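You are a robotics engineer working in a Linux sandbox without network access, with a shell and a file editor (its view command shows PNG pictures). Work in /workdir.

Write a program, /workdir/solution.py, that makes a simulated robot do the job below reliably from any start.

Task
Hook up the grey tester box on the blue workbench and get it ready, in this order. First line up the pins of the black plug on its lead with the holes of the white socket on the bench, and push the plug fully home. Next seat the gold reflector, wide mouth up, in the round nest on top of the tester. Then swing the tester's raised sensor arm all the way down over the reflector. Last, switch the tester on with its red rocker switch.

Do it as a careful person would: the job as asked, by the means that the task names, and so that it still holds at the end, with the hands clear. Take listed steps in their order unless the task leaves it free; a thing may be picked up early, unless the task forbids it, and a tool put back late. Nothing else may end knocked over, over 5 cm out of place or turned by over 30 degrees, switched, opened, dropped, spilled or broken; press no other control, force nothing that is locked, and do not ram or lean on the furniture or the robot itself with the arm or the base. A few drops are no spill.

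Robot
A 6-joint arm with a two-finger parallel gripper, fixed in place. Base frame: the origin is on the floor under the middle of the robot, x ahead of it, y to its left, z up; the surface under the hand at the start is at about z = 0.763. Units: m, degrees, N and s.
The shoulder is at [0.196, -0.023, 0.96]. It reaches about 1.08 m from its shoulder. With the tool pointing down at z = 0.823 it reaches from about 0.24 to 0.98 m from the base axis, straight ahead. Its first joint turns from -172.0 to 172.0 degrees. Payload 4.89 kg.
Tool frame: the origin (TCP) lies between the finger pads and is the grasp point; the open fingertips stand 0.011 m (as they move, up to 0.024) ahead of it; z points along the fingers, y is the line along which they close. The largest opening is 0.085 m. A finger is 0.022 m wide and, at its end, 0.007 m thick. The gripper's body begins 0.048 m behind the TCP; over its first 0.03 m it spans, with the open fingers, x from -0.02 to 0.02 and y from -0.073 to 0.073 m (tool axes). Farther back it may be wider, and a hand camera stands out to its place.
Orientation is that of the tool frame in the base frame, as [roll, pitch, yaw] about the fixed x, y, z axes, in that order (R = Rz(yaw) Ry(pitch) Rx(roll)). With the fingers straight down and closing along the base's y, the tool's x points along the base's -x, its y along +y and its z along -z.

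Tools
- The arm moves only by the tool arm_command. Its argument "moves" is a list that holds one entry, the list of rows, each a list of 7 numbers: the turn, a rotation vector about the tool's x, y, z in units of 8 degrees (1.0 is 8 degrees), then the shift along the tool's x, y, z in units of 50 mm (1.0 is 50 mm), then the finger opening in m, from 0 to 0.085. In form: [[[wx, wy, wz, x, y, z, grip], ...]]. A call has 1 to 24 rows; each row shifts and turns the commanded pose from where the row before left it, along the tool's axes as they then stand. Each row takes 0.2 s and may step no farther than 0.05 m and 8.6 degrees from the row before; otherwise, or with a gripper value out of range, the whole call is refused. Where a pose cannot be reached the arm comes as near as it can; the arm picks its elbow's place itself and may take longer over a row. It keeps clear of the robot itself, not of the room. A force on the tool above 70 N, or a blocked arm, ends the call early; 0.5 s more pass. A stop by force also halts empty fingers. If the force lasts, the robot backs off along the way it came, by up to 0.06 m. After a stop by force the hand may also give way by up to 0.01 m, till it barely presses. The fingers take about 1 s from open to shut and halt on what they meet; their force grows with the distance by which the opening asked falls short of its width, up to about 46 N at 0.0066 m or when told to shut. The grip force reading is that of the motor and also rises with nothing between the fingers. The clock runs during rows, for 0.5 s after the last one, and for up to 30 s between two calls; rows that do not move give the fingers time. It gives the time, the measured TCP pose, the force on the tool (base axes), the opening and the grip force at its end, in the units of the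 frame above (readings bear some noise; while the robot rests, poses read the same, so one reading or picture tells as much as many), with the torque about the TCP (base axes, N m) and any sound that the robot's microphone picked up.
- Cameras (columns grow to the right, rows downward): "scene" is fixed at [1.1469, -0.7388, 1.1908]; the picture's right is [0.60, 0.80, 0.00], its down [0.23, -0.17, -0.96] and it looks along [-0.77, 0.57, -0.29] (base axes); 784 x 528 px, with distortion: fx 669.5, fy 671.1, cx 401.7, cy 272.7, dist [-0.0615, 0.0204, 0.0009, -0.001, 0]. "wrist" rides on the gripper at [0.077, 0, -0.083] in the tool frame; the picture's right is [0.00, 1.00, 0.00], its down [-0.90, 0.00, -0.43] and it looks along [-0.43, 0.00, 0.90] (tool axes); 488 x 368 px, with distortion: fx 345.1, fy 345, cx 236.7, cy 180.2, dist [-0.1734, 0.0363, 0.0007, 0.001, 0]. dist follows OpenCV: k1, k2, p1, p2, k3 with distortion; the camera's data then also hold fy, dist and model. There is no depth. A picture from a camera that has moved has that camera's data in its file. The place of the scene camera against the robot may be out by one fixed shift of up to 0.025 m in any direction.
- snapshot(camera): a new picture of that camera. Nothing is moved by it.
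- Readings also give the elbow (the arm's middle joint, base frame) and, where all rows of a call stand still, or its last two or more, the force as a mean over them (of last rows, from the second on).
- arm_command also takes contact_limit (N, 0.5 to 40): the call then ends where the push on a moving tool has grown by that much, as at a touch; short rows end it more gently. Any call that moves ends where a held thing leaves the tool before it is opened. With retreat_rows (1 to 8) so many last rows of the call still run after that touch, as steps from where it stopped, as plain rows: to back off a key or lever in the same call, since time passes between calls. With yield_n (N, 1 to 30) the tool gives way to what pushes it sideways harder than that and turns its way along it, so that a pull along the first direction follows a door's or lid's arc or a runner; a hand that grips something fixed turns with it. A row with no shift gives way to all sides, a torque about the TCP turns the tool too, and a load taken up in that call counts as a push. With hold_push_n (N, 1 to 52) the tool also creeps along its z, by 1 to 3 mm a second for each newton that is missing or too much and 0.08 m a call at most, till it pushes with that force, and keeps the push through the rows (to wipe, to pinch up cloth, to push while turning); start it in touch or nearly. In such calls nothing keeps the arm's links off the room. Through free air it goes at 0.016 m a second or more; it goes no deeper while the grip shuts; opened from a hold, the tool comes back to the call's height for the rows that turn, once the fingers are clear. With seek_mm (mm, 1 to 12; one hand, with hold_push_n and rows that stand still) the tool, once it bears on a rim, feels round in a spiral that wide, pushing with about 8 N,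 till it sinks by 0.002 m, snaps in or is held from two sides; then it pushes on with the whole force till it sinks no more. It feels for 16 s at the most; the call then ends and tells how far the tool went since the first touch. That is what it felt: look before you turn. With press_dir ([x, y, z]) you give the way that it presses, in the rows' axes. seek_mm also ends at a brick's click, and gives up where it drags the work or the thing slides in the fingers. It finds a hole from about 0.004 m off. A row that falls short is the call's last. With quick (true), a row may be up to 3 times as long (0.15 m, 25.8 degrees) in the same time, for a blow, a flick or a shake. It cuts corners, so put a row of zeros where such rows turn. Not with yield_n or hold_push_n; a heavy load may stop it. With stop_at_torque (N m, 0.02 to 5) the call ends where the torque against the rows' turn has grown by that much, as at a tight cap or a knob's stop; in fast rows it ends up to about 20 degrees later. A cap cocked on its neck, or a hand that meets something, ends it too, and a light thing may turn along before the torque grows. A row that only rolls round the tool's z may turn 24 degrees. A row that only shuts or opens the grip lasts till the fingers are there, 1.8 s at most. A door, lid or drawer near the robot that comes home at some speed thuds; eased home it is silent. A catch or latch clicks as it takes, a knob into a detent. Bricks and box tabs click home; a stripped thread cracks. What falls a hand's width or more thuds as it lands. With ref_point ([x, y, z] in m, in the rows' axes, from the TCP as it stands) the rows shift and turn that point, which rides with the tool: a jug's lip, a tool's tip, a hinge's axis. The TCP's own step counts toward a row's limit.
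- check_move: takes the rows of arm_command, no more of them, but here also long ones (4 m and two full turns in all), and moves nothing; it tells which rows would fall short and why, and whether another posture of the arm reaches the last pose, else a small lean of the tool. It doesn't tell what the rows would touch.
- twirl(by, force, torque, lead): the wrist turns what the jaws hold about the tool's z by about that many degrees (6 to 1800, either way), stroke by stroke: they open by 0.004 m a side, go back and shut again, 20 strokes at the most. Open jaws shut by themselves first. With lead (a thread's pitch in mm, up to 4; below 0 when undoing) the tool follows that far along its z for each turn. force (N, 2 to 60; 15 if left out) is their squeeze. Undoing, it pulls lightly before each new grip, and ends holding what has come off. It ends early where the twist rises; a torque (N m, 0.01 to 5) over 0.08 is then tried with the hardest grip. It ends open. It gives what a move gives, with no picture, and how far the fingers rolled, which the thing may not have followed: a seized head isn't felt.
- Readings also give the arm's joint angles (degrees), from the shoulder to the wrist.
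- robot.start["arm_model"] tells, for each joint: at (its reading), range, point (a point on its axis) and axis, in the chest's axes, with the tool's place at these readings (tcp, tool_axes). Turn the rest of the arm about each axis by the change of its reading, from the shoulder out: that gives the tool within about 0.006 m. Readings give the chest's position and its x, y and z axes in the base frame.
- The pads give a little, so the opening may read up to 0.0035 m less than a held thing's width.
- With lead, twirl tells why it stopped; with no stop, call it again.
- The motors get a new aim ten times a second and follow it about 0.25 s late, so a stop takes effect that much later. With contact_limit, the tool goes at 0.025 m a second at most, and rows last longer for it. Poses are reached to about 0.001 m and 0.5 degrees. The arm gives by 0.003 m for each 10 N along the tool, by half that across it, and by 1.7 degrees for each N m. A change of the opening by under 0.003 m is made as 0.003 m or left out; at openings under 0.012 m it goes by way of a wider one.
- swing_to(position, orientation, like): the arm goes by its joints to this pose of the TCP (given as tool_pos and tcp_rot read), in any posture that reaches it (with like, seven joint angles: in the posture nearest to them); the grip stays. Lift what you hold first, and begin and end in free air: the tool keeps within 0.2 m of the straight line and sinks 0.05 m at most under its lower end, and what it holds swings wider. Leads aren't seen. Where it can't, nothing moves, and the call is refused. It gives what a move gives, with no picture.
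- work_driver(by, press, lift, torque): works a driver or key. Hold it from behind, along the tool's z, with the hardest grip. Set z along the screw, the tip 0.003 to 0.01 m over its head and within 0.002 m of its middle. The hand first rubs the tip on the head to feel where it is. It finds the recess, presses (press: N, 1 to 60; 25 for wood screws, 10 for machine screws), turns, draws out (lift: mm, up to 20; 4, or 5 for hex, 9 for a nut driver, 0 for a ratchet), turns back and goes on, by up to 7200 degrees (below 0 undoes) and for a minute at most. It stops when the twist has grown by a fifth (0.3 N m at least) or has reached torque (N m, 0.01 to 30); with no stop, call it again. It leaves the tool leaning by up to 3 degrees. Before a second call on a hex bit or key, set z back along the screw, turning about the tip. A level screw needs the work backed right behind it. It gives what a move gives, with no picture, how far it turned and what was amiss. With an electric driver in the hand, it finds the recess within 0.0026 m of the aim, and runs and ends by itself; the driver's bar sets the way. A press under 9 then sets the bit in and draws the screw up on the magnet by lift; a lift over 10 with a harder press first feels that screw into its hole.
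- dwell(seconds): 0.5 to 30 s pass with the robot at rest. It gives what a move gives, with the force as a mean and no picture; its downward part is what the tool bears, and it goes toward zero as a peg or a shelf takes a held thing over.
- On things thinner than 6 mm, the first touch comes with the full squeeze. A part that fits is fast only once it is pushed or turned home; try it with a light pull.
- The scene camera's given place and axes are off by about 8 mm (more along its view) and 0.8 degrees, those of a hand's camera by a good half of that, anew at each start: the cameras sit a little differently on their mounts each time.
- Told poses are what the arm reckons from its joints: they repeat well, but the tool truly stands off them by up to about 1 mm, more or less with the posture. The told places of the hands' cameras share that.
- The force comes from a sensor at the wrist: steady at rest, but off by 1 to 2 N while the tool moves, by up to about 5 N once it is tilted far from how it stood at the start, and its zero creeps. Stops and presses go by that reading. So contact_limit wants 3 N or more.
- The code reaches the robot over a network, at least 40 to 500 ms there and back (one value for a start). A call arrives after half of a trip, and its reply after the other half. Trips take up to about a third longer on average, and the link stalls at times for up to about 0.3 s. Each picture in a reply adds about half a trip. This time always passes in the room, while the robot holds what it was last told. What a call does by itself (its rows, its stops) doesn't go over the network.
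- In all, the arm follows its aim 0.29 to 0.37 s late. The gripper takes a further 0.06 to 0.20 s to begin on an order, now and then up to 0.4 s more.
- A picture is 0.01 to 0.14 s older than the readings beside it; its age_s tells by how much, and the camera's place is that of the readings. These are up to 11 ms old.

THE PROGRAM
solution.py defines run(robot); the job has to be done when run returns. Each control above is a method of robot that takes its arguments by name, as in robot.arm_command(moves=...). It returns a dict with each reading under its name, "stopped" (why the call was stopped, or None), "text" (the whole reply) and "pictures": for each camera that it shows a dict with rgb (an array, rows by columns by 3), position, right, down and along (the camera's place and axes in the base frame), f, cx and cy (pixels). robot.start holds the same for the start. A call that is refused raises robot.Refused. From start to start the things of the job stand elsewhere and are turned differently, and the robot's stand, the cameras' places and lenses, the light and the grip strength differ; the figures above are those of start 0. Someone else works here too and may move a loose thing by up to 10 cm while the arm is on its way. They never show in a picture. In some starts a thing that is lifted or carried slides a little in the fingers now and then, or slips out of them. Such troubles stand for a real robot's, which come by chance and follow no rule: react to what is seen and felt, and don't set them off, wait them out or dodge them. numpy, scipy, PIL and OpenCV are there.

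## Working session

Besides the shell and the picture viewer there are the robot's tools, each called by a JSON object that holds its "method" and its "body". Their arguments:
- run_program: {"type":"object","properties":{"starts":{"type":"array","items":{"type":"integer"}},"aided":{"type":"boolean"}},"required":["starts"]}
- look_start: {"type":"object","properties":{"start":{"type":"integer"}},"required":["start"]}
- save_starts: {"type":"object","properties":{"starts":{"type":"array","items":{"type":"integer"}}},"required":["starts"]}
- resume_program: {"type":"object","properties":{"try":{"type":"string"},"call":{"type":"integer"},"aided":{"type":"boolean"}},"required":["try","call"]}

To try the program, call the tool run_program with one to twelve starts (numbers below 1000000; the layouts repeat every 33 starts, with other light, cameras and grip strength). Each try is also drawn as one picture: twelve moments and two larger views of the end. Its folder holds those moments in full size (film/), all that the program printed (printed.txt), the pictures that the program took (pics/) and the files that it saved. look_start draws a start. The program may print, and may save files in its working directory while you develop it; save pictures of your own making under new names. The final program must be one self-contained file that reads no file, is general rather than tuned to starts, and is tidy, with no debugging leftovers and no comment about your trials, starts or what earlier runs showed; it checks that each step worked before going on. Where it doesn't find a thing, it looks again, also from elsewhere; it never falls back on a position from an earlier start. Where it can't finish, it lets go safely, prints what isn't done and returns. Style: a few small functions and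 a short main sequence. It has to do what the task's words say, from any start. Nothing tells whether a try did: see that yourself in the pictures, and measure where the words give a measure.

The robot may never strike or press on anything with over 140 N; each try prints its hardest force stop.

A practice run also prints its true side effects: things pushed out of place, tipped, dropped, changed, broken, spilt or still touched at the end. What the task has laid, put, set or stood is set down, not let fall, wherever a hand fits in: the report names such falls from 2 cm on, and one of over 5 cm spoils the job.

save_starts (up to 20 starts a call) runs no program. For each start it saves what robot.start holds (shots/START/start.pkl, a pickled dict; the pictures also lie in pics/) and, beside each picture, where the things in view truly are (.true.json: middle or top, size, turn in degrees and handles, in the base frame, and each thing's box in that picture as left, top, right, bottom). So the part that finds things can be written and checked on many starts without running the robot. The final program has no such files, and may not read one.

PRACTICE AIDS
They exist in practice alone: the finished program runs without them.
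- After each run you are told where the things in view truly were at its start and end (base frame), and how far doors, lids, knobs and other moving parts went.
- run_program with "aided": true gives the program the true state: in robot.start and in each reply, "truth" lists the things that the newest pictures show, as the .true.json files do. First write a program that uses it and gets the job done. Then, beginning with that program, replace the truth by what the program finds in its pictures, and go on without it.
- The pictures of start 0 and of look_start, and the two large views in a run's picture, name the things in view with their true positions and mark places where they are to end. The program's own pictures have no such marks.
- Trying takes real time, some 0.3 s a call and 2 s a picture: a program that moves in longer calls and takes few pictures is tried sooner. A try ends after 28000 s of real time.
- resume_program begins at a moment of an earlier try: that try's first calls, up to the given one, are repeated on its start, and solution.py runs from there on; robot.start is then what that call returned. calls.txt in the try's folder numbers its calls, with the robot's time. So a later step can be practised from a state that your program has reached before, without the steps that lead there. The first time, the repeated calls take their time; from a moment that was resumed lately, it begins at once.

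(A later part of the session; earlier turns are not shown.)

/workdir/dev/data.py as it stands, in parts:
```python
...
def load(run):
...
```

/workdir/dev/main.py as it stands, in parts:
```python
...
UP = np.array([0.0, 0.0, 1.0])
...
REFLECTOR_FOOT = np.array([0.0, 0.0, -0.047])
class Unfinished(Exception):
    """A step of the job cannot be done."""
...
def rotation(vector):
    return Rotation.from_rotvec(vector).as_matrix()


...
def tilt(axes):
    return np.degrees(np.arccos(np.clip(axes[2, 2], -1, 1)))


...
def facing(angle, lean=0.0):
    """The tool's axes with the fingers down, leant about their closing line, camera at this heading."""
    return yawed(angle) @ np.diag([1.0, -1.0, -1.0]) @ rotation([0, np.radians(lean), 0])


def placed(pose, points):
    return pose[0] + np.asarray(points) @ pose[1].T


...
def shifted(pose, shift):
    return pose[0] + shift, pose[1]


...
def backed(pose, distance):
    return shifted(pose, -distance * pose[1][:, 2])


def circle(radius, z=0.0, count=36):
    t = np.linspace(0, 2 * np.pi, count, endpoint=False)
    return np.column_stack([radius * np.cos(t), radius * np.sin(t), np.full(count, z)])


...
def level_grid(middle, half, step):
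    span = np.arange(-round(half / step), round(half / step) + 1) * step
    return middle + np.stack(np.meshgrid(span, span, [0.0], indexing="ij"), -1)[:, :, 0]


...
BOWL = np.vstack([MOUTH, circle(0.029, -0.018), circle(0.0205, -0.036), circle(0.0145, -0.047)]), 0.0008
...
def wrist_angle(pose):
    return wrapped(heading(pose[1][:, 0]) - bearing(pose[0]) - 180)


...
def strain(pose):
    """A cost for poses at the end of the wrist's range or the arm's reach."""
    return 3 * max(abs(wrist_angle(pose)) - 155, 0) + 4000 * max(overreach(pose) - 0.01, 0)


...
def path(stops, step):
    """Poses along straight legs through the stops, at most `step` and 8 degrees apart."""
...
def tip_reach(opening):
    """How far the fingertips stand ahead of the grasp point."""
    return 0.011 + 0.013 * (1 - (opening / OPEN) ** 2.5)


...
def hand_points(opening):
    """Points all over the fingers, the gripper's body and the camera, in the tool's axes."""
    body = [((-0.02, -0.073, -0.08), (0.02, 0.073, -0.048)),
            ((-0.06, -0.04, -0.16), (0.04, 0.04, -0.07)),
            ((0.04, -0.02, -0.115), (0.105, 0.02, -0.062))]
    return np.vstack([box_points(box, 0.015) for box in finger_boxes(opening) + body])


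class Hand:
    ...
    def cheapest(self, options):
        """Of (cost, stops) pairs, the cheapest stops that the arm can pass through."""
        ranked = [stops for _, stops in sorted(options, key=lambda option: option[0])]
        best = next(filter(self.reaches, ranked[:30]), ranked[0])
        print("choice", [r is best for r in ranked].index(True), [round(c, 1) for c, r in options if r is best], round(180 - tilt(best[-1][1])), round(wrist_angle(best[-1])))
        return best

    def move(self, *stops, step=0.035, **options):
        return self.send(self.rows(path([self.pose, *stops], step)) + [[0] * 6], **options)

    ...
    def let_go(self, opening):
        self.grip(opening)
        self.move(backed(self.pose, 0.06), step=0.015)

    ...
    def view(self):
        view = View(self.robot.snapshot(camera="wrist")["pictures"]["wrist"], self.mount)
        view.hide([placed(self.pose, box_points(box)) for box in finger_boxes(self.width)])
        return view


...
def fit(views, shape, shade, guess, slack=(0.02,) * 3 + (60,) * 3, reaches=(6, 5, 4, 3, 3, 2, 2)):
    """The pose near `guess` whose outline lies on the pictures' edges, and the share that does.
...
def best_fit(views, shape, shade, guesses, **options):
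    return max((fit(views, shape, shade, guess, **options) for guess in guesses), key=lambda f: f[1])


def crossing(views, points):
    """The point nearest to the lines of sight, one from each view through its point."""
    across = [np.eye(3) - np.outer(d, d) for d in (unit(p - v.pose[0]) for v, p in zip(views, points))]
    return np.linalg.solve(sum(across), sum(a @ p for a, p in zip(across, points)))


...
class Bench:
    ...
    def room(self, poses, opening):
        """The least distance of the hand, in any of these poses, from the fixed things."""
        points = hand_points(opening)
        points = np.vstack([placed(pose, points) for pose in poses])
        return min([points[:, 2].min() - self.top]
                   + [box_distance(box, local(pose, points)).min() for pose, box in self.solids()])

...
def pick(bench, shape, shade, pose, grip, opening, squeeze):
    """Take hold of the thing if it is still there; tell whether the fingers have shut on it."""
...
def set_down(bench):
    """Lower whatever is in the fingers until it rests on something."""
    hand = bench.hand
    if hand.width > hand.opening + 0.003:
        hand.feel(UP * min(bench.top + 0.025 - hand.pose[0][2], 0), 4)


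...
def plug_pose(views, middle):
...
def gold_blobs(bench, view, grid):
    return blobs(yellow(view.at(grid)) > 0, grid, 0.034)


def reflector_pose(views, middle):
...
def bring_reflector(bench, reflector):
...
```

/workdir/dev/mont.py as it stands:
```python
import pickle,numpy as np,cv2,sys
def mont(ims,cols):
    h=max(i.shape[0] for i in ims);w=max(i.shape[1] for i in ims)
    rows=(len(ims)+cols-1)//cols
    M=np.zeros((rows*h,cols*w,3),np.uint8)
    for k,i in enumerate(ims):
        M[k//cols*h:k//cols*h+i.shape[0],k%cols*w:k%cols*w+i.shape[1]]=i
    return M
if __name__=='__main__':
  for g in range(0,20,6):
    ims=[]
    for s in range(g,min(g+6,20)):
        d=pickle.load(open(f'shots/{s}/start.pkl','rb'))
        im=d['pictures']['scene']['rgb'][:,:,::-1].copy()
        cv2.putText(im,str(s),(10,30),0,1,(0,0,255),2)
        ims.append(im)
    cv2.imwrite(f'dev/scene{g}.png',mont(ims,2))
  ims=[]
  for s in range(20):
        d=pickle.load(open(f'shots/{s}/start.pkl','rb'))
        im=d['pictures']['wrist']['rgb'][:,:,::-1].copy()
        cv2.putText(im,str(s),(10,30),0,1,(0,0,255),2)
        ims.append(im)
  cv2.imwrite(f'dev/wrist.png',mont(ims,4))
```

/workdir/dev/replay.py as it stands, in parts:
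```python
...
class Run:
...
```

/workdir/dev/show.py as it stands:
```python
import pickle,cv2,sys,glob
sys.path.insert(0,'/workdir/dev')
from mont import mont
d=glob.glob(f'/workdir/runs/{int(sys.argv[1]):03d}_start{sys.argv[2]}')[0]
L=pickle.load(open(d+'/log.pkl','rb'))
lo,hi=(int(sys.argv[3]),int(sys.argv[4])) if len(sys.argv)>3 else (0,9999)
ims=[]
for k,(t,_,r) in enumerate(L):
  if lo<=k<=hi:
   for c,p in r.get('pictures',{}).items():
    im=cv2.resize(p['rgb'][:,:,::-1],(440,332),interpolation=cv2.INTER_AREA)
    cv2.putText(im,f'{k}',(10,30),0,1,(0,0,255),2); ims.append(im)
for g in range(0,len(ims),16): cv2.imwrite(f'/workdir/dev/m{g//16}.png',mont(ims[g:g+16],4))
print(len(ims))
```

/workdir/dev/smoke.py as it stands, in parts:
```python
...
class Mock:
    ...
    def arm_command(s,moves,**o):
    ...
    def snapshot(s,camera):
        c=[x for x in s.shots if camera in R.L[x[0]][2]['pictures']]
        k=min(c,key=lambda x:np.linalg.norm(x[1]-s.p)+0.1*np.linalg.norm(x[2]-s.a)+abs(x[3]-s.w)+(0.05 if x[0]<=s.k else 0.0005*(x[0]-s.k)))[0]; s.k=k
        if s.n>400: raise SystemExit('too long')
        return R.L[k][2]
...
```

```bash
cd /workdir; sed -n 560,1120p dev/main.py
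```

```text
            hand.rise(0.03)

    def look(self, target, distance, turn=0.0, lean=0.0):
        """A view of the target, with the wrist turned by `turn` from its middle."""
        self.go(in_reach(self.hand.viewpoint(target, distance, bearing(target) + 180 + turn, lean)))
        return self.hand.view()

    def sweep(self, near, height):
        """Views with a level grid under each: of the place `near`, then ever farther from it."""
        stations = [yawed(angle) @ [radius, 0.0, 0.0] + SHOULDER
                    for radius in (0.45, 0.72) for angle in range(-90, 46, 27)]
        stations.sort(key=lambda s: np.linalg.norm((s - near)[:2]))
        for target, turn in [(near, 0)] + [(s, 0) for s in stations] + [(near, 90), (near, -90)]:
            target = np.r_[target[:2], self.top + height]
            yield self.look(target, 0.42, turn), level_grid(target, 0.33, 0.0015)

    def calibrate(self):
        """Adjust the camera's mount, the tester and the socket to all sightings of their marks."""
        things = [name for name in ("tester", "socket") if getattr(self, name) is not None]

        def misses(x):
            self.hand.mount[:] = x[:6]
            for name, (*place, yaw) in zip(things, x[6:].reshape(-1, 4)):
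                setattr(self, name, (np.array(place), yawed(yaw)))
            seen = [view.project(placed(getattr(self, name), mark)) - pixel
                    for view, name, mark, pixel in self.sightings]
            return np.r_[np.ravel(seen) / 0.3, x[:3] / 0.01, x[3:6] / 0.008]

        start = [np.r_[place, heading(axes[:, 0])] for place, axes in (getattr(self, n) for n in things)]
        x = least_squares(misses, np.concatenate([self.hand.mount, *start]), x_scale="jac").x
        x = least_squares(misses, x, x_scale="jac", loss="cauchy", f_scale=1.5).x
        return 0.3 * np.median(np.abs(misses(x)[:-6]))


def find_tester(bench):
    """Find the tester and measure it from three sides."""
    scene = View(bench.hand.robot.start["pictures"]["scene"], np.zeros(6)).pose
    sight = scene[1] @ [0.0, 0.25, 1.0]
    watched = scene[0] + sight * (BENCH_ABOUT - scene[0][2]) / min(sight[2], -0.2)
    watched[:2] *= np.clip(np.linalg.norm(watched[:2]), 0.5, 0.75) / np.linalg.norm(watched[:2])
    for view, grid in bench.sweep(watched, TESTER_HEIGHT):
        bench.tester = tester_in(view, grid)
        if bench.tester is None:
            continue
        middle = placed(bench.tester, [0.06, -0.01, 0.0])
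        views = [bench.look(middle, 0.33, turn) for turn in (80, -10, -100)]
        bench.sightings = []
        for view in views:
            for mark, found in zip(TESTER_MARKS, tester_marks(view, level_grid(middle, 0.12, 0.001))):
                near = [p for p in found if np.linalg.norm(local(bench.tester, p) - mark) < 0.028]
                bench.sightings += [(view, "tester", mark, view.project(p)) for p in near[:1]]
        if len(bench.sightings) >= 7 and bench.calibrate() < 0.5:
            bench.arm_angle = sensor_arm_angle(bench)
            return
        bench.tester = None
    raise Unfinished("the tester was not found")


def sensor_arm_angle(bench):
    """The angle at which the sensor head's outline matches two new pictures best."""
    views = [bench.look(placed(bench.tester, POST + [-0.04, 0.02, HEAD_TOP]), 0.3, turn) for turn in (-60, 40)]

    def contrast(angle):
        total = 0.0
        for view in views:
            points, normals = outline(view, HEAD, bench.head(angle), 36)
            inner, outer = view.at(np.array([points - normals * 0.0015, points + normals * 0.0015]))[..., 1]
            total += np.nansum(np.clip(np.log(outer / inner), -0.3, 0.3))
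        return total
    angles = np.arange(-6, 140, 0.5)
    return angles[ndimage.gaussian_filter1d([contrast(a) for a in angles], 1.5).argmax()]


def find_socket(bench):
    """Find the socket and measure its holes from close by; its x points away from the tester."""
    known = list(bench.sightings)
    for view, grid in bench.sweep(placed(bench.tester, LEAD_OUTLET + [0.2, 0, 0]), -SOCKET_BOX[0][2]):
        holes = holes_in(view, grid)
        if holes is None:
            continue
        middle, along = holes.mean(0), holes[0] - holes[1]
        along *= np.sign(along @ (middle - bench.tester[0]))
        bench.socket, bench.sightings = (middle, yawed(heading(along))), list(known)
        for turn, lean in ((-110, 0), (-25, -20), (65, 0)):
            view = bench.look(middle, 0.18, turn, lean)
            holes = holes_in(view, level_grid(middle, 0.05, 0.0004))
            if holes is not None:
                for mark, hole in zip(SOCKET_HOLES, sorted(holes, key=lambda p: -p @ along)):
                    bench.sightings.append((view, "socket", mark, view.project(hole)))
        if len(bench.sightings) >= len(known) + 4 and bench.calibrate() < 0.5:
            return
        bench.socket = None
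    raise Unfinished("the socket was not found")


# ---------------------------------------------------------------- loose things

def find_loose(bench, near, height, blobs_in, pose_in):
    """Sweep for a loose thing and measure it from three sides: its pose and those views."""
    rejected = []
    bench.hand.grip(OPEN)
    for view, grid in bench.sweep(near, height):
        for hint in sorted(blobs_in(bench, view, grid)[:3], key=lambda p: np.linalg.norm(p - near)):
            if np.linalg.norm(hint[:2]) > 1.02 or sum(np.linalg.norm(hint - r) < 0.03 for r in rejected) > 1:
                continue
            views = [bench.look(hint, 0.31, turn) for turn in (80, 0, -80)]
            seen = [blobs_in(bench, v, level_grid(hint, 0.08, 0.001)) for v in views]
            middles = [min(s, key=lambda p: np.linalg.norm(p - hint)) for s in seen if s]
            if len(middles) > 1:
                pose = pose_in(views, crossing([v for v, s in zip(views, seen) if s], middles))
                if pose is not None and -0.005 < pose[0][2] - bench.top < 0.12:
                    return pose, views
            rejected.append(hint)
    return None, None


def pick(bench, shape, shade, pose, grip, opening, squeeze):
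    """Take hold of the thing if it is still there; tell whether the fingers have shut on it."""
    hand = bench.hand
    hand.grip(opening)
    bench.go(backed(grip, 0.055))
    seen, score = fit([hand.view()], shape, shade, pose, slack=(0.002,) * 3 + (2,) * 3, reaches=(6, 4, 3, 3))
    print("recheck", np.round((seen[0] - pose[0]) * 1000, 1), round(score, 2))
    if score < 0.4 or np.linalg.norm(seen[0] - pose[0]) > 0.005:
        return False
    hand.move(grip, step=0.005, contact_limit=6)
    if np.linalg.norm(hand.pose[0] - grip[0]) > 0.004:
        hand.let_go(opening)
        return False
    hand.grip(squeeze)
    print("width", hand.width)
    return True


def set_down(bench):
    """Lower whatever is in the fingers until it rests on something."""
    hand = bench.hand
    if hand.width > hand.opening + 0.003:
        hand.feel(UP * min(bench.top + 0.025 - hand.pose[0][2], 0), 4)


def slid(hand, held, x, z, turn):
    """The held thing's pose after a slide along the pads and a turn between them."""
    place = placed(hand.pose, local(hand.pose, held[0]) * [1, 0, 1] + [x, 0, z])
    return place, rotation(hand.pose[1][:, 1] * np.radians(turn)) @ held[1]


# ---------------------------------------------------------------- the plug

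def plug_blobs(bench, view, grid):
    r, g, b = np.moveaxis(view.at(grid), -1, 0)
    tester = view.cover([placed(pose, box_points(box)) for pose, box in bench.solids() if pose is not bench.socket])
    tester = cv2.remap(np.uint8(tester), np.float32(view.project(grid)), None, cv2.INTER_NEAREST)
    dark = (g < 0.45) | ((g < 0.95) & (blurred(r / (g + b), 1.0) > 0.565))
    return blobs(dark & (r < 0.8 * (g + b)) & (tester == 0), grid, 0.021)


def lead_seen(views, pose):
    """How plainly a dark lead leaves the plug along its -x."""
    stub = placed(pose, [[(-x, y, 0.0) for x in np.arange(0.02, 0.034, 0.002)] for y in (-0.007, 0, 0.007)])
    lines = [not_plug(view.at(stub)) for view in views]
    return np.nansum([np.clip(np.log(np.minimum(s[0], s[2]) / s[1]), -0.1, 0.3) for s in lines])


def plug_pose(views, middle):
    leans = [np.zeros(3), *circle(0.45, count=4)]
    guesses = [(middle, yawed(yaw) @ rotation(lean)) for yaw in range(0, 90, 18) for lean in leans]
    (place, axes), _ = best_fit(views, PLUG, not_plug, guesses)
    turned = [(place, axes @ turn) for turn in Rotation.create_group("O").as_matrix()]
    fits = [fit(views, PLUG, not_plug, pose, reaches=(3, 2, 2)) for pose in turned if tilt(pose[1]) < 60]
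    pose, score = max(fits, key=lambda f: f[1] + 0.05 * lead_seen(views, f[0]))
    print("plug", np.round(pose[0], 4), round(heading(pose[1][:, 0]), 1), round(tilt(pose[1]), 1), round(score, 2), round(lead_seen(views, pose), 2))
    return pose if score > 0.5 else None


def lead_winding(bench, plug, views):
    """How far the lead turns left on its way from the tester to the plug, found by following it."""
    outlet = placed(bench.tester, LEAD_OUTLET)
    point, back = placed(plug, [-PLUG_HALF[0], 0, 0]), heading(-plug[1][:, 0])
    start = back
    for _ in range(18):
        point[2] = max(point[2] - 0.002, bench.top + 0.006)
        bends = np.arange(-28, 29, 4)
        ahead = np.array([point + np.outer([0.006, 0.010, 0.014], yawed(back + b)[:, 0]) for b in bends])
        shades = np.nan_to_num([not_plug(view.at(ahead)) for view in views], nan=0.7)
        back += bends[(shades.mean((0, 2)) + 0.0005 * np.abs(bends)).argmin()]
        point = point + 0.008 * yawed(back)[:, 0]
    back += wrapped(heading(outlet - point) - back)
    back += wrapped(heading(-bench.tester[1][:, 0]) - back)
    return start - back


def plug_way(bench, plug, winding):
    """Stops to the plug, at its sides, above it and over the socket: with room, unwinding the lead."""
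    unwind = wrapped(heading(bench.socket[1][:, 0]) - heading(plug[1][:, 0]) + winding) - winding
    options = []
    for side, lean, depth, share in itertools.product((0, 180), (0, -15, 15), (0.009, 0.016), (0, 0.2, 0.4)):
        grip = placed(plug, [0, 0, depth]), righted(plug[1], share) @ facing(side, lean)
        goal = placed(bench.socket, [0, 0, 0.058 + depth]), bench.socket[1] @ facing(side, lean)
        stops = [backed(grip, 0.05), grip, shifted(grip, UP * max(goal[0][2] - grip[0][2], 0.02)), goal]
        cost = (4000 * max(0.005 - bench.room(path(stops, 0.01), 0.05), 0)
                + 20 * (abs(spin_between(grip, goal) - unwind) > 180) + strain(grip) + strain(goal)
                + 0.5 * share * tilt(plug[1]) + 0.4 * abs(lean) + 100 * depth + side / 360)
        options.append((cost, stops))
    return bench.hand.cheapest(options)


def holds_plug(hand):
    return 0.031 < hand.width < 0.039


def plug_in_hand(hand, expected):
    guesses = [slid(hand, expected, *x) for x in itertools.product(
        (0, -0.007, 0.007), (0, 0.007, 0.014), (0, -15, 15, -30, 30))]
    return best_fit([hand.view()], PLUG, not_plug, guesses, slack=(0.01, 0.001, 0.01, 0.5, 15, 1),
                    reaches=(14, 10, 8, 6, 4, 3, 3, 3))


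def insert_plug(bench, plug):
    """Line the held plug's pins up with the holes, feel them in and push."""
    hand, socket = bench.hand, bench.socket
    for _ in range(3):
        plug, score = plug_in_hand(hand, plug)
        print("in hand", np.round(local(hand.pose, plug[0]) * 1000, 1), np.round(np.degrees(turn_of(socket[1].T @ plug[1])), 1), round(score, 2))
        start = hand.pose
        if score < 0.6 or not hand.move(carried(start, plug, shifted(socket, UP * 0.008 - PIN_TIPS)), step=0.006):
            return
        hand.feel(-UP * 0.018, 5)
        if not holds_plug(hand):
            return
        print("touch", np.round(local(socket, placed(carried(plug, start, hand.pose), PIN_TIPS)) * 1000, 1))
        hand.push(48, seek_mm=5)
        print("pushed", np.round(local(socket, placed(carried(plug, start, hand.pose), PIN_TIPS)) * 1000, 1), hand.reading.get("heard"))
        if local(socket, placed(carried(plug, start, hand.pose), PIN_TIPS))[2] < -0.004 or not holds_plug(hand):
            return
        hand.rise(0.02)
        plug = carried(plug, start, hand.pose)


def bring_plug(bench, plug, views):
    hand = bench.hand
    _, grip, *stops = plug_way(bench, plug, lead_winding(bench, plug, views))
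    if not pick(bench, PLUG, not_plug, plug, grip, 0.05, 0.0):
        return False
    squared = rotation(np.cross(plug[1][:, 1], grip[1][:, 1]) * np.sign(plug[1][:, 1] @ grip[1][:, 1]))
    start, plug = hand.pose, (plug[0], squared @ plug[1])
    arrived = holds_plug(hand) and hand.move(*stops, step=0.02) and holds_plug(hand)
    if arrived:
        insert_plug(bench, carried(plug, start, hand.pose))
    if "sank" not in (hand.reading["stopped"] or ""):
        set_down(bench)
    hand.let_go(0.055)
    return arrived


def plug_gap(bench):
    """The gap under a plug that is seen standing with its pins in the holes, else None."""
    home = shifted(bench.socket, UP * PLUG_HALF[2])
    bench.hand.grip(OPEN)
    views = [bench.look(home[0], 0.2, turn, -15) for turn in (-60, 30)]
    guesses = [shifted(home, UP * z) for z in np.arange(0, 0.018, 0.004)]
    plug, score = best_fit(views, PLUG, not_plug, guesses, slack=(0.003, 0.003, 0.01, 5, 5, 3))
    tips, gap = local(bench.socket, placed(plug, PIN_TIPS)), plug[0][2] - home[0][2]
    askew = np.degrees(np.linalg.norm(turn_of(home[1].T @ plug[1])))
    print("gap", np.round(tips * 1000 + [0, 0, 19], 1), round(score, 2), round(askew, 1))
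    return gap if score > 0.55 and np.linalg.norm(tips[:2]) < 0.003 and tips[2] < -0.003 and askew < 10 else None


def press_plug_home(bench):
    """Press on the plug's back until no gap is seen; tell whether it is home."""
    hand = bench.hand
    for _ in range(3):
        gap = plug_gap(bench)
        if gap is None or gap < 0.001:
            return gap is not None
        hand.grip(0.0)
        over = gap + 2 * PLUG_HALF[2] + tip_reach(0.0) + 0.01
        bench.go((bench.socket[0] + UP * over, bench.socket[1] @ facing(0)))
        hand.feel(-UP * 0.02, 5)
        hand.push(52)
        hand.rise(0.08)
    return False


def plug_in(bench):
    near = (placed(bench.tester, LEAD_OUTLET) + bench.socket[0]) / 2
    for _ in range(TRIES):
        plug, views = find_loose(bench, near, 0.033, plug_blobs, plug_pose)
        if plug is None:
            raise Unfinished("the plug was not found")
        arrived = bring_plug(bench, plug, views)
        near = bench.hand.pose[0]
        if arrived and press_plug_home(bench):
            return
    raise Unfinished("the plug did not go home")


# ---------------------------------------------------------------- the reflector

def gold_blobs(bench, view, grid):
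    return blobs(yellow(view.at(grid)) > 0, grid, 0.034)


def reflector_pose(views, middle):
    leans = [np.zeros(3), *circle(0.55, count=6), *circle(1.0, count=12), np.array([np.pi, 0, 0])]
    guesses = [(middle + rotation(lean) @ UP * out - UP * 0.008, rotation(lean))
               for lean in leans for out in (-0.008, 0.006, 0.02)]
    pose, score = best_fit(views, BOWL, not_gold, guesses, reaches=(10, 8, 6, 4, 3, 3, 3))
    print("reflector", np.round(pose[0], 4), round(tilt(pose[1]), 1), round(score, 2))
    return pose if score > 0.45 else None


def reflector_in_hand(hand, expected):
    """The pose near the expected one whose bowl covers the gold in the picture best."""
    view = hand.view()
    gold = yellow(view.rgb)

    def pose_at(x):
        place, axes = slid(hand, expected, 0.004 * x[0], 0.004 * x[1], 10 * x[2])
        return place, rotation(np.cross(hand.pose[1][:, 1], axes[:, 2]) * 0.07 * x[3]) @ axes

    def misfit(x):
        bowl, mouth, hole = (view.cover([placed(pose_at(x), ring)]) for ring in (BOWL[0], MOUTH, FOOT_HOLE))
        return 60 * x @ x - gold[bowl & ~(mouth & hole)].sum()

    x = min(map(np.array, itertools.product(range(-2, 3), range(-1, 5), range(-5, 6), [0])), key=misfit)
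    x = minimize(misfit, x, method="Nelder-Mead", options=dict(initial_simplex=x + 0.7 * np.eye(5, 4))).x
    print("in hand", np.round(x * [4, 4, 10, 4], 1), round(misfit(x)))
    return pose_at(x)


def over_nest(bench, reflector):
    """The pose in which the tool has most room while its reflector hangs upright over the nest."""
    mouth = bench.tester[0] + UP * (NEST_BOX[1][2] + 0.015) - REFLECTOR_FOOT
    options = []
    for turn in range(0, 360, 15):
        pose = carried(bench.hand.pose, reflector, (mouth, yawed(turn) @ righted(reflector[1])))
        stops = [pose, shifted(pose, -UP * 0.028), backed(pose, 0.06)]
        options.append((1000 * max(0.02 - bench.room(stops, OPEN), 0) + strain(stops[-1])
                        - bench.head(0)[1][:, 0] @ pose[1][:, 0], stops))
    return bench.hand.cheapest(options)[0]


def reflector_grip(bench, reflector):
    """A grip across the rim that has room, with the tool as upright as may be before and after."""
    axes = reflector[1] @ yawed(heading(UP @ reflector[1]))
    if tilt(axes) < 8:
        axes = bench.head(0)[1]
    options = []
    for turn, lean in itertools.product(range(0, 360, 30), (0, -20, 20, -35, 35, 48, 58)):
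        tool = axes @ facing(turn, lean)
        grip = reflector[0] + tool[:, 2] * 0.006, tool
        stops = [backed(grip, 0.06), grip]
        options.append((4000 * max(0.008 - bench.room(path(stops, 0.02), OPEN), 0) + strain(grip)
                        + ((lean - 3) ** 2 + (180 - tilt(tool)) ** 2) / 200 + abs(wrapped(turn)) / 360, stops))
    return bench.hand.cheapest(options)[1]


def way_to(bench, goal):
    """Stops that lift the hand and take it to the goal round the sensor arm."""
    start = bench.hand.pose
    lifted = np.r_[start[0][:2], max(goal[0][2], start[0][2] + 0.025)], start[1]
    ways = [[lifted, (goal[0] + via, goal[1]), goal]
            for via in [0.5 * (lifted[0] - goal[0]), *circle(0.15, count=12), *circle(0.3, count=12)]]
    return min(ways, key=lambda way: np.linalg.norm(np.diff([pose[0] for pose in way], axis=0), axis=1).sum()
               + 50 * max(0.025 - bench.room(path(way, 0.03), OPEN), 0))


def holds_reflector(hand):
    return 0.0685 < hand.width < 0.079


def lower_reflector(bench, reflector):
    """Bring the held reflector's foot over the nest and down into it."""
    hand = bench.hand
    for _ in range(3):
        start, reflector = hand.pose, reflector_in_hand(hand, reflector)
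        hand.move(over_nest(bench, reflector), step=0.006)
        if holds_reflector(hand):
            hand.feel(-UP * 0.036, 4)
        print("set", np.round(local(bench.tester, placed(carried(reflector, start, hand.pose), REFLECTOR_FOOT)) * 1000, 1))
        foot = local(bench.tester, placed(carried(reflector, start, hand.pose), REFLECTOR_FOOT))
        if foot[2] < 0.005 or not holds_reflector(hand):
            return
        hand.rise(0.028 - foot[2])
        reflector = carried(reflector, start, hand.pose)
    set_down(bench)


def bring_reflector(bench, reflector):
    hand = bench.hand
    if not pick(bench, BOWL, not_gold, reflector, reflector_grip(bench, reflector), OPEN, 0.066):
        return False
    start = hand.pose
    arrived = holds_reflector(hand) and hand.move(*way_to(bench, over_nest(bench, reflector)), step=0.02)
    if arrived:
        lower_reflector(bench, carried(reflector, start, hand.pose))
    else:
        set_down(bench)
    hand.let_go(OPEN)
    return arrived


def reflector_seated(bench):
    """Whether the reflector's rim is seen where it lies when the foot is down in the nest."""
    home = shifted(bench.tester, -REFLECTOR_FOOT)
    views = [bench.look(home[0], 0.3, turn) for turn in (80, 0, -80)]
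    (place, axes), score = fit(views, BOWL, not_gold, home, slack=(0.001,) * 3 + (1,) * 3, reaches=(3, 3))
    print("off", np.round(local(home, place) * 1000, 1), round(tilt(axes), 1), round(score, 2))
    return score > 0.45 and np.linalg.norm(place - home[0]) < 0.004 and tilt(axes) < 6


def seat_reflector(bench):
    scene = View(bench.hand.robot.snapshot(camera="scene")["pictures"]["scene"], np.zeros(6))
    middle = np.r_[placed(bench.tester, POST)[:2], bench.top + 0.03]
    near = min(gold_blobs(bench, scene, level_grid(middle, 0.6, 0.003)), default=middle,
               key=lambda p: np.linalg.norm(p - placed(bench.tester, [0.0, 0.25, 0.0])))
    for _ in range(TRIES):
        reflector, _ = find_loose(bench, near, -REFLECTOR_FOOT[2], gold_blobs, reflector_pose)
        if reflector is None:
            raise Unfinished("the gold reflector was not found")
        if tilt(reflector[1]) > 110:
            raise Unfinished("the reflector lies mouth down")
        arrived = bring_reflector(bench, reflector)
        near = bench.hand.pose[0]
        if arrived and reflector_seated(bench):
            return
    raise Unfinished("the reflector is not seated")


# ---------------------------------------------------------------- the sensor arm and the switch

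def lead_knob(bench, force):
    """With the knob loosely between the fingers, lead it round and push it to its stop."""
    hand = bench.hand
    for _ in range(TRIES):
        out = local(bench.tester, hand.pose[0]) - POST
        angle = wrapped(heading(-POST) - heading(out))
        if angle > 6:
            hand.move(*[bench.at_knob(a) for a in np.arange(angle, 1, -3)])
        else:
            hand.move(*[bench.at_knob(a) for a in np.arange(angle, -9, -1.5)], contact_limit=force)
        print("knob", round(angle, 1), hand.reading["wrist_force"])
        if angle <= 6 and not hand.lost:
            return


def swing_sensor_arm(bench):
    hand = bench.hand
    for force in (12, 22, 35):
        hand.grip(0.04)
        knob = bench.at_knob(bench.arm_angle)
        bench.go(shifted(knob, UP * 0.04))
        if not hand.feel(knob[0] - hand.pose[0], 6):
            hand.grip(0.022)
            lead_knob(bench, force)
        hand.let_go(0.04)
        hand.grip(OPEN)
        bench.arm_angle = sensor_arm_angle(bench)
        print("arm angle", bench.arm_angle)
        if bench.arm_angle < 2:
            return
    raise Unfinished("the sensor arm is not at its stop")


def display_lit(bench):
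    """Whether bright figures stand out on the tester's display."""
    glass = placed(bench.tester, box_points(DISPLAY_BOX, 0.0005))
    bench.go(bench.hand.viewpoint(glass.mean(0), 0.28, heading(-bench.tester[1][:, 0]), 10))
    dark, bright = np.nanpercentile(bench.hand.view().at(glass[:, None])[..., 1], [15, 92])
    print("display", round(dark, 2), round(bright, 2))
    return bright - dark > 0.25


def press_rocker(hand):
    """Press ever harder, until the rocker has tipped and gives no more."""
    hand.feel(-UP * 0.02, 3)
    heights = [hand.pose[0][2]]
    for force in (10, 16, 24, 32, 40):
        hand.feel(-UP * 0.02, force)
        heights.append(hand.pose[0][2])
        print("switch", force, round(1000 * (heights[0] - heights[-1]), 1))
        if heights[0] - heights[-1] > 0.002 and heights[-2] - heights[-1] < 0.0008:
            return


def switch_on(bench):
    hand = bench.hand
    for _ in range(3):
        hand.grip(0.0)
        bench.go((placed(bench.tester, ROCKER_ON_END + UP * (tip_reach(0.0) + 0.012)),
                  bench.tester[1] @ facing(180)))
        press_rocker(hand)
        hand.rise(0.06)
        if display_lit(bench):
            return
    raise Unfinished("the tester's display did not light up")


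# ---------------------------------------------------------------- the job

def find_fixtures(bench):
    find_tester(bench)
    find_socket(bench)
    print("found", np.round(bench.tester[0], 4), np.round(bench.socket[0], 4), bench.arm_angle, np.round(bench.hand.mount * 1000, 2), round(heading(bench.tester[1][:, 0]), 2), round(heading(bench.socket[1][:, 0]), 2))


def give_up(bench, steps, why):
    print(f"Stopped: {why}. Not done:", ", ".join(step.__name__.replace("_", " ") for step in steps))
    set_down(bench)
    bench.hand.let_go(OPEN)


def run(robot):
    bench = Bench(Hand(robot))
    steps = [find_fixtures, plug_in, seat_reflector, swing_sensor_arm, switch_on]
    for done, step in enumerate(steps):
        try:
            step(bench)
        except (Unfinished, robot.Refused) as why:
            return give_up(bench, steps[done:], why)
```

```bash
cd /workdir; cat dev/wrapdrop.py; cat dev/brief.sh; cat runs/016_start50/dbg.txt | cut -c1-220; cat runs/016_start50/printed.txt
```

```text
_run = run
def run(robot):
    import pickle, random
    log = [("start", {}, robot.start)]
    rnd = random.Random(repr(robot.start["pictures"]["wrist"]["rgb"][:3, :3].tolist()))
    todo = {0.0: DROP[0], 0.066: DROP[1]}
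    class Proxy:
        start = robot.start; Refused = robot.Refused
        def __getattr__(self, name):
            def call(**k):
                last = [r for _, _, r in log if "grip_width" in r][-1]
                if name == "arm_command" and list(k) == ["moves"] and len(k["moves"][0]) > 7 and todo.get(k["moves"][0][0][6]) and last["grip_width"] > 0.03 and last["grip_width"] > k["moves"][0][0][6] + 0.003:
                    rows = [list(r) for r in k["moves"][0]]; g = rows[0][6]; todo[g] -= 1
                    cut = rnd.randint(2, len(rows) - 3)
                    rows = rows[:cut + 3]
                    for r in rows[cut:]: r[6] = min(last["grip_width"] + 0.012, 0.085)
                    robot.arm_command(moves=[rows])
                    robot.dwell(seconds=0.5)
                    r = dict(robot.arm_command(moves=[[[0] * 6 + [g]]])); r["stopped"] = "INJECTED: a held thing left the tool at row %d of %d, width %.4f" % (cut, len(k["moves"][0]), r["grip_width"])
                else:
                    r = getattr(robot, name)(**k)
                log.append((name, k, r))
                if r.get("stopped") and "as much as was asked" not in r["stopped"] and "sank and bears" not in r["stopped"]: print("  #%d %s" % (len(log) - 1, r["stopped"][:110]))
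                if "out of reach" in r.get("text",""): print("  #%d %s" % (len(log) - 1, r["text"][r["text"].index("out of reach")+40:][:100].splitlines()[0]))
                if r.get("heard") and r["heard"]!="snap": print("  #%d heard %s" % (len(log) - 1, r["heard"]))
                return r
            return call
    import sys, builtins
    globals()["print"] = lambda *a: builtins.print("%3d" % (len(log) - 1), *a)
    out = sys.stdout; sys.stdout = open("dbg.txt", "w")
    try: _run(Proxy())
    finally:
        sys.stdout.close(); sys.stdout = out
        pickle.dump(log, open("log.pkl", "wb"))
#!/bin/bash
# brief.sh run
for d in $(ls -d /workdir/runs/$(printf %03d $1)_start* | sort -t t -k3 -n); do echo "== ${d##*/}"; grep -E "${2:-#|in hand|Not|plug|reflector|gap|off|arm angle}" $d/dbg.txt | cut -c1-110 | tr -s ' ' | head -${3:-40}; done
 22 found [ 0.6188 -0.4409  0.7973] [ 0.866  -0.0662  0.7944] 119.5 [-2.93 -3.25  0.57 -2.29  1.87 -7.  ] 48.76 48.75
 31 plug [ 0.747  -0.1729  0.7863] 68.2 0.8 0.9 6.21
 32 choice 0 [np.float64(0.9)] 0 -118
 35 recheck [ 0.1 -0.  -0.3] 0.96
 37 width 0.036
 38   #38 INJECTED: a held thing left the tool at row 9 of 13, width 0.0000
 49 plug [ 0.7459 -0.165   0.7862] 71.6 0.3 0.88 6.23
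 50 choice 0 [np.float64(0.9)] 0 -118
 53 recheck [ 0.2 -0.1 -0.2] 0.94
 55 width 0.036
 57 in hand [-0.4  0.1  9.5] [-0.2  0.5  0.1] 0.93
 59 touch [-0.6 -0.7 -6.6]
 60 pushed [ -0.6  -0.3 -19.5] snap
 67 gap [ 0.3  0.  -0.5] 0.91 0.7
 77 reflector [ 0.5352 -0.1793  0.7987] 0.7 0.92
 78 choice 0 [np.float64(0.1)] 0 89
 82 recheck [-0.4 -0.6  1.1] 0.86
 84 width 0.0744
 85 choice 0 [np.float64(1.1)] 1 -3
 86   #86 INJECTED: a held thing left the tool at row 14 of 24, width 0.0660
103 reflector [ 0.6617 -0.1624  0.7542] 0.4 0.79
104 choice 0 [np.float64(92.4)] 0 110
108 recheck [-0.4 -0.9  1.1] 0.55
120 reflector [ 0.6613 -0.1624  0.7546] 1.6 0.77
121 choice 0 [np.float64(90.6)] 0 110
125 recheck [-0.3 -0.8  0.8] 0.58
137 reflector [ 0.6603 -0.1622  0.7545] 1.2 0.8
138 choice 0 [np.float64(91.2)] 0 110
142 recheck [-0.2 -0.9  1. ] 0.64
154 reflector [ 0.6605 -0.1623  0.7536] 1.2 0.79
155 choice 0 [np.float64(94.6)] 0 110
159 recheck [-0.4 -0.8  1.3] 0.6
171 reflector [ 0.6602 -0.1622  0.7546] 1.0 0.78
172 choice 0 [np.float64(90.6)] 0 110
176 recheck [-0.3 -0.9  0.5] 0.63
179 Stopped: the reflector is not seated. Not done: seat reflector, swing sensor arm, switch on
```

```bash
cd /workdir/dev; python show.py 16 50 84 108; ls m*.png | head
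```

```text
8
m0.png
m1.png
m2.png
m3.png
m4.png
```

View /workdir/dev/m0.png

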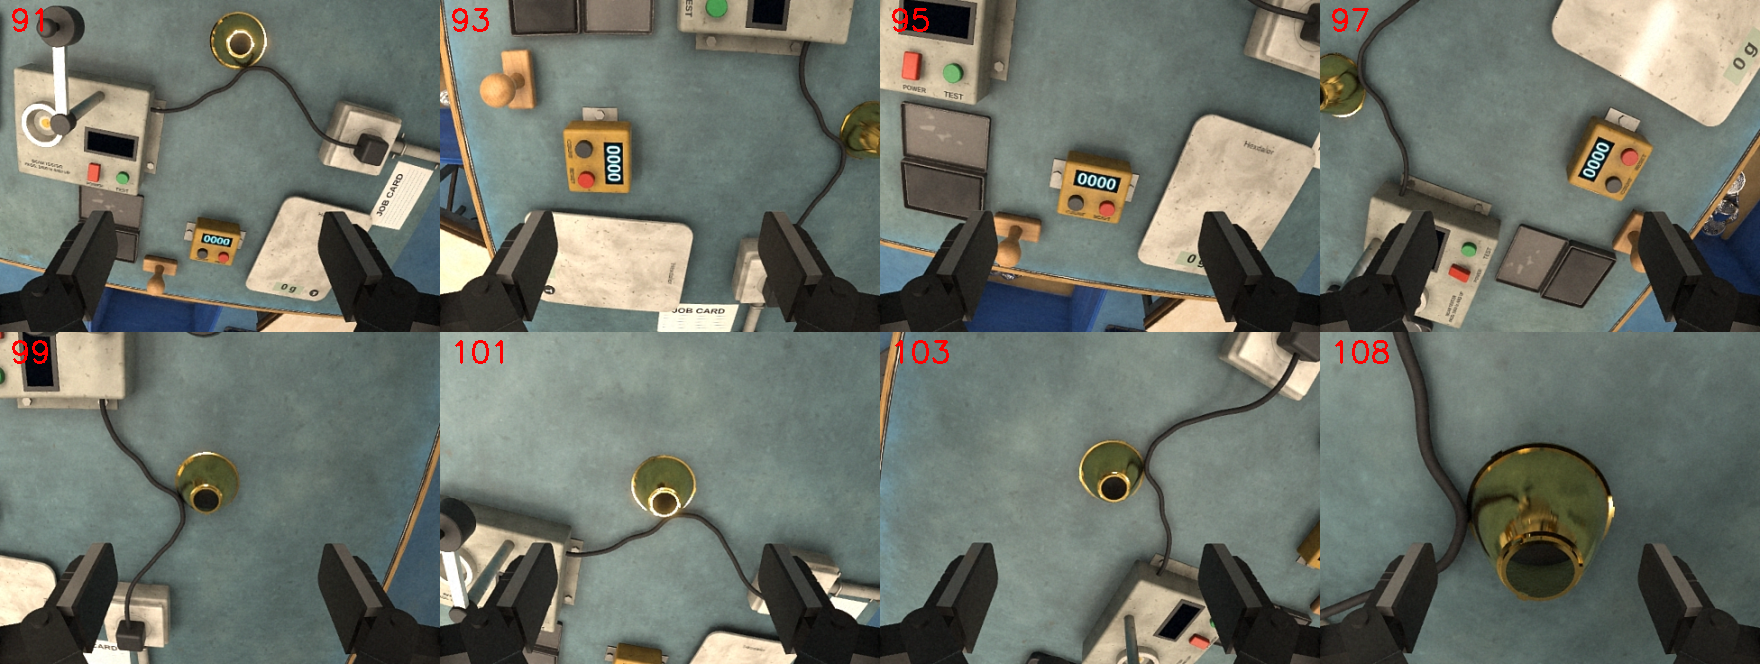

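```bash
cd /workdir; ls -la --time-style=full-iso dev/m*.png; cat dev/show.py; ls runs/016_start50
```

```text
-rw-r--r-- 1 agent agent 1810374 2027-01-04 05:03:12.500073735 +0000 dev/m0.png
-rw-r--r-- 1 agent agent  580811 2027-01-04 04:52:43.676100599 +0000 dev/m1.png
-rw-r--r-- 1 agent agent  727492 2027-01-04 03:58:12.032240367 +0000 dev/m2.png
-rw-r--r-- 1 agent agent 3519627 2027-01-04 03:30:34.872311163 +0000 dev/m3.png
-rw-r--r-- 1 agent agent  905538 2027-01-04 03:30:34.900311161 +0000 dev/m4.png
import pickle,cv2,sys,glob
sys.path.insert(0,'/workdir/dev')
from mont import mont
d=glob.glob(f'/workdir/runs/{int(sys.argv[1]):03d}_start{sys.argv[2]}')[0]
L=pickle.load(open(d+'/log.pkl','rb'))
lo,hi=(int(sys.argv[3]),int(sys.argv[4])) if len(sys.argv)>3 else (0,9999)
ims=[]
for k,(t,_,r) in enumerate(L):
  if lo<=k<=hi:
   for c,p in r.get('pictures',{}).items():
    im=cv2.resize(p['rgb'][:,:,::-1],(440,332),interpolation=cv2.INTER_AREA)
    cv2.putText(im,f'{k}',(10,30),0,1,(0,0,255),2); ims.append(im)
for g in range(0,len(ims),16): cv2.imwrite(f'/workdir/dev/m{g//16}.png',mont(ims[g:g+16],4))
print(len(ims))
calls.txt
dbg.txt
film
film.png
log.pkl
pics
printed.txt
solution.py
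```

```bash
cd /workdir/dev; cp main.py main_v3.py; cat replay.py; sed -n 84,92p ../runs/016_start50/calls.txt | cut -c1-200; python - <<'E'
import pickle,cv2
L=pickle.load(open('/workdir/runs/016_start50/log.pkl','rb'))
ims=[L[k][2]['pictures']['wrist']['rgb'][:,:,::-1] for k in (108,)]
cv2.imwrite('m0.png',cv2.resize(ims[0][100:360,130:380],None,fx=3,fy=3,interpolation=cv2.INTER_CUBIC))
E
cat ../runs/016_start50/calls.txt | sed -n 90,100p | cut -c1-200
```

```text
"""helpers to rebuild Hand/Bench from a run log"""
import pickle,glob,re,numpy as np,cv2,sys
sys.path.insert(0,'/workdir/dev')
from main import *
from mont import mont
np.set_printoptions(precision=1,suppress=True,linewidth=200)
def u8(a): return np.clip(np.nan_to_num(a),0,255).astype(np.uint8)
class Run:
    def __init__(s,run,start):
        s.d=glob.glob(f'/workdir/runs/{run:03d}_start{start}')[0]; s.L=pickle.load(open(s.d+'/log.pkl','rb'))
        s.start=s.L[0][2]; s.hand=Hand(s); s.bench=Bench(s.hand)
        line=[l for l in open(s.d+'/dbg.txt') if 'found [' in l]; line=[l[l.index('found'):] for l in line]
        if line:
            x=[float(v) for v in re.findall(r'-?\d+\.?\d*(?:e-?\d+)?',line[0])]
            s.hand.mount[:]=np.array(x[7:13])/1000; t,k=np.array(x[:3]),np.array(x[3:6])
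            yt,yk=x[13:15] if len(x)>13 else [heading(k-t)-heading([0.445,0.059])]*2
            s.bench.tester=t,yawed(yt); s.bench.socket=k,yawed(yk); s.bench.arm_angle=x[6]
    def snapshot(s,camera): return s.L[s.k][2]
    def view(s,k):
        s.k=k; s.hand.reading=[r for t,a,r in s.L[:k] if 'tool_pos' in r][-1]; return s.hand.view()
    def bgr(s,k): return list(s.L[k][2]['pictures'].values())[0]['rgb'][:,:,::-1].copy()
    def snaps(s): return [k for k,(t,a,r) in enumerate(s.L) if t=='snapshot']
def crop(R,k,shape,pose,W=70,S=3.0,n=36,extra=()):
    v=R.view(k); c=v.project(pose[0] if shape is None else placed(pose,shape[0]).mean(0)); x,y=int(c[0]),int(c[1])
    A=np.array([[S,0,-(x-W)*S],[0,S,-(y-W)*S]],float)
    im=cv2.warpAffine(R.bgr(k),A,(int(2*W*S),int(2*W*S)),flags=cv2.INTER_CUBIC)
    for ps,col in [(pose,(0,0,255))]+[(e,(0,255,0)) for e in extra]:
        if shape is None: continue
        p,_=outline(v,shape,ps,n)
        for q in v.project(p): cv2.circle(im,tuple(np.int32(np.round(A@[*q,1]))),1,col,-1)
    cv2.putText(im,f'{R.d.split("/")[-1]} {k}',(5,20),0,0.6,(255,0,255),2)
    return im
84 152.0 s snapshot
85 155.3 s arm_command
86 157.7 s arm_command
87 158.0 s check_move
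88 162.6 s arm_command
89 163.8 s dwell
90 165.2 s arm_command
91 166.6 s arm_command
92 168.6 s arm_command
90 165.2 s arm_command
91 166.6 s arm_command
92 168.6 s arm_command
93 169.6 s arm_command
94 171.8 s arm_command
95 172.0 s snapshot
96 175.7 s arm_command
97 175.9 s snapshot
98 179.0 s arm_command
99 179.1 s snapshot
100 182.4 s arm_command
```

View /workdir/dev/m0.png

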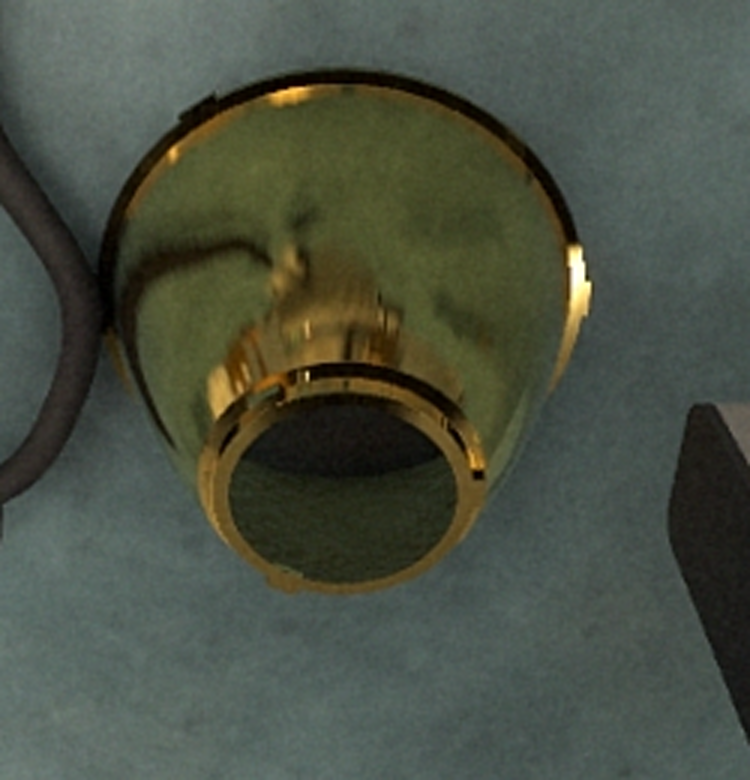

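```bash
cd /workdir/dev; python - <<'E'
s=open('main.py').read()
s=s.replace('''            ((-0.06, -0.04, -0.16), (0.04, 0.04, -0.07)),
''','''            ((-0.06, -0.04, -0.26), (0.04, 0.04, -0.07)),
''')
s=s.replace('''pose = pose_in(views, crossing([v for v, s in zip(views, seen) if s], middles))
                if pose is not None and -0.005 < pose[0][2] - bench.top < 0.12:''','''pose = pose_in(bench, views, crossing([v for v, s in zip(views, seen) if s], middles))
                if pose is not None and -0.005 < pose[0][2] - bench.top < 0.12:''')
s=s.replace('def plug_pose(views, middle):','def plug_pose(bench, views, middle):')
s=s.replace('''def reflector_pose(views, middle):
    leans = [np.zeros(3), *circle(0.55, count=6), *circle(1.0, count=12), np.array([np.pi, 0, 0])]
    guesses = [(middle + rotation(lean) @ UP * out - UP * 0.008, rotation(lean))
               for lean in leans for out in (-0.008, 0.006, 0.02)]
    pose, score = best_fit(views, BOWL, not_gold, guesses, reaches=(10, 8, 6, 4, 3, 3, 3))
''','''def reflector_pose(bench, views, middle):
    leans = [np.zeros(3), *circle(0.55, count=6), *circle(1.0, count=12), np.array([np.pi, 0, 0])]
    guesses = [(middle + rotation(lean) @ UP * out - UP * 0.008, rotation(lean))
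               for lean in leans for out in (-0.008, 0.006, 0.02)]
    pose, score = best_fit(views, BOWL, not_gold, guesses, reaches=(10, 8, 6, 4, 3, 3, 3))
    if placed(pose, REFLECTOR_FOOT)[2] < bench.top - 0.02:
        pose, score = fit(views, BOWL, not_gold, (pose[0], pose[1] * [1, -1, -1]))
''')
s=s.replace('''def reflector_seated(bench):''','''def lay_on_side(bench, reflector):
    """Take a reflector that stands on its mouth by the neck and lay it on its side."""
    neck, pad_corner = placed(reflector, 0.83 * REFLECTOR_FOOT), [0.011, 0.0, tip_reach(0.03)]
    options = []
    for turn in range(0, 360, 20):
        grip, laid = ((neck - facing(turn, lean) @ pad_corner, facing(turn, lean)) for lean in (-45, 62))
        stops = [backed(grip, 0.06), grip, shifted(grip, UP * 0.03), shifted(laid, UP * 0.03), laid]
        options.append((4000 * max(0.008 - bench.room(path(stops, 0.02), 0.05), 0)
                        + strain(grip) + strain(laid) + abs(wrist_angle(grip)) / 360, stops))
    _, grip, lifted, turned, _ = bench.hand.cheapest(options)
    if pick(bench, BOWL, not_gold, reflector, grip, 0.05, 0.022):
        bench.hand.move(lifted, turned, step=0.006)
        set_down(bench)
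        bench.hand.let_go(0.05)


def reflector_seated(bench):''')
s=s.replace('''        if tilt(reflector[1]) > 110:
            raise Unfinished("the reflector lies mouth down")
        arrived = bring_reflector(bench, reflector)
        near = bench.hand.pose[0]
        if arrived and reflector_seated(bench):
            return
''','''        if tilt(reflector[1]) > 110:
            lay_on_side(bench, reflector)
            near = reflector[0]
            continue
        arrived = bring_reflector(bench, reflector)
        near = bench.hand.pose[0]
        if arrived and reflector_seated(bench):
            return
''')
open('main.py','w').write(s)
E
cat wrap.py; cat > t20.py <<'E'
from replay import *
R=Run(16,50)
for ks in ((99,101,103),(116,118,120)):
    vs=[R.view(k) for k in ks]
    hint=np.array([0.66,-0.162,0.799])
    seen=[gold_blobs(R.bench,v,level_grid(hint,0.08,0.001)) for v in vs]
    m=crossing(vs,[s[0] for s in seen]); print(m*1000)
    p=reflector_pose(R.bench,vs,m); print(p[0]*1000, R.bench.top)
E
python t20.py
```

```text
_run = run
def run(robot):
    import pickle
    log = [("start", {}, robot.start)]
    class Proxy:
        start = robot.start; Refused = robot.Refused
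        def __getattr__(self, name):
            def call(**k):
                r = getattr(robot, name)(**k); log.append((name, k, r))
                if r.get("stopped") and "as much as was asked" not in r["stopped"] and "sank and bears" not in r["stopped"]: print("  #%d %s" % (len(log) - 1, r["stopped"][:110]))
                if "out of reach" in r.get("text",""): print("  #%d %s" % (len(log) - 1, r["text"][r["text"].index("out of reach")+40:][:100].splitlines()[0]))
                if r.get("heard") and r["heard"]!="snap": print("  #%d heard %s" % (len(log) - 1, r["heard"]))
                return r
            return call
    import sys, builtins
    globals()["print"] = lambda *a: builtins.print("%3d" % (len(log) - 1), *a)
    out = sys.stdout; sys.stdout = open("dbg.txt", "w")
    try: _run(Proxy())
    finally:
        sys.stdout.close(); sys.stdout = out
        pickle.dump(log, open("log.pkl", "wb"))
[ 663.2 -162.3  740.7]
reflector [ 0.7 -0.2  0.8] 179.7 0.65
[ 661.8 -162.3  751.7] 0.7523
[ 661.4 -163.6  744. ]
reflector [ 0.7 -0.2  0.8] 179.6 0.68
[ 661.2 -162.5  752. ] 0.7523
```

```bash
cd /workdir/dev; cat > wrapresume.py <<'E'

_run2 = run
def find_socket(bench):
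    bench.socket = placed(bench.tester, [0.445, 0.059, -0.003]), bench.tester[1]
def plug_in(bench): pass
def run(robot):
    class P:
        Refused = robot.Refused
        def __getattr__(self, n): return getattr(robot, n)
    p = P()
    r = dict(robot.arm_command(moves=[[[0] * 6 + [0.085]]]))
    r["pictures"] = {c: robot.snapshot(camera=c)["pictures"][c] for c in ("scene", "wrist")}
    p.start = r
    _run2(p)
E
cat main.py wrap.py wrapresume.py > ../solution.py
```

```text
(no output)
```

{"method": "resume_program", "body": {"try": "016_start50", "call": 93}}

```text
start 50: the program ran to its end; ended at 355 s after 108 calls; force stops 0; side effects: none; picture: runs/017_start50/film.png
truly, at the start (base frame, m): tester plug middle [0.747, -0.173, 0.776], turned 68.0 degrees; socket middle [0.866, -0.066, 0.782], turned 49.0 degrees; gold reflector middle [0.535, -0.18, 0.775], turned 42.0 degrees; tester nest top [0.619, -0.441, 0.796], turned 49.0 degrees; sensor arm middle [0.573, -0.309, 0.904], turned to 120.0 degrees (shut 0.0, open 120.0); power switch middle [0.713, -0.424, 0.802], turned to -12.0 degrees (shut -12.0, open 12.0); reflector middle [0.371, -0.605, 0.779], turned -139.0 degrees; frosted lens middle [0.452, -0.499, 0.757], turned 49.0 degrees; black lens tray middle [0.483, -0.529, 0.76], turned 46.0 degrees
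truly, at the end (base frame, m): 
truly, parts that move: sensor arm turns from 0 (shut) to 120 (open) degrees: 120 at the start, 120 to 120 on the way, 120 at the end; power switch turns from -12 (shut) to 12 (open) degrees: -12 at the start, -12 to -12 on the way, -12 at the end; test button slides from 0 (shut) to 3 (open) mm: -0 at the start, -0 to -0 on the way, -0 at the end; count button slides from 0 (shut) to 3 (open) mm: -0 at the start, -0 to -0 on the way, -0 at the end; reset button slides from 0 (shut) to 3 (open) mm: -0 at the start, -0 to -0 on the way, -0 at the end; bench scale tare button slides from 0 (shut) to 2 (open) mm: -0 at the start, -0 to -0 on the way, -0 at the end
```

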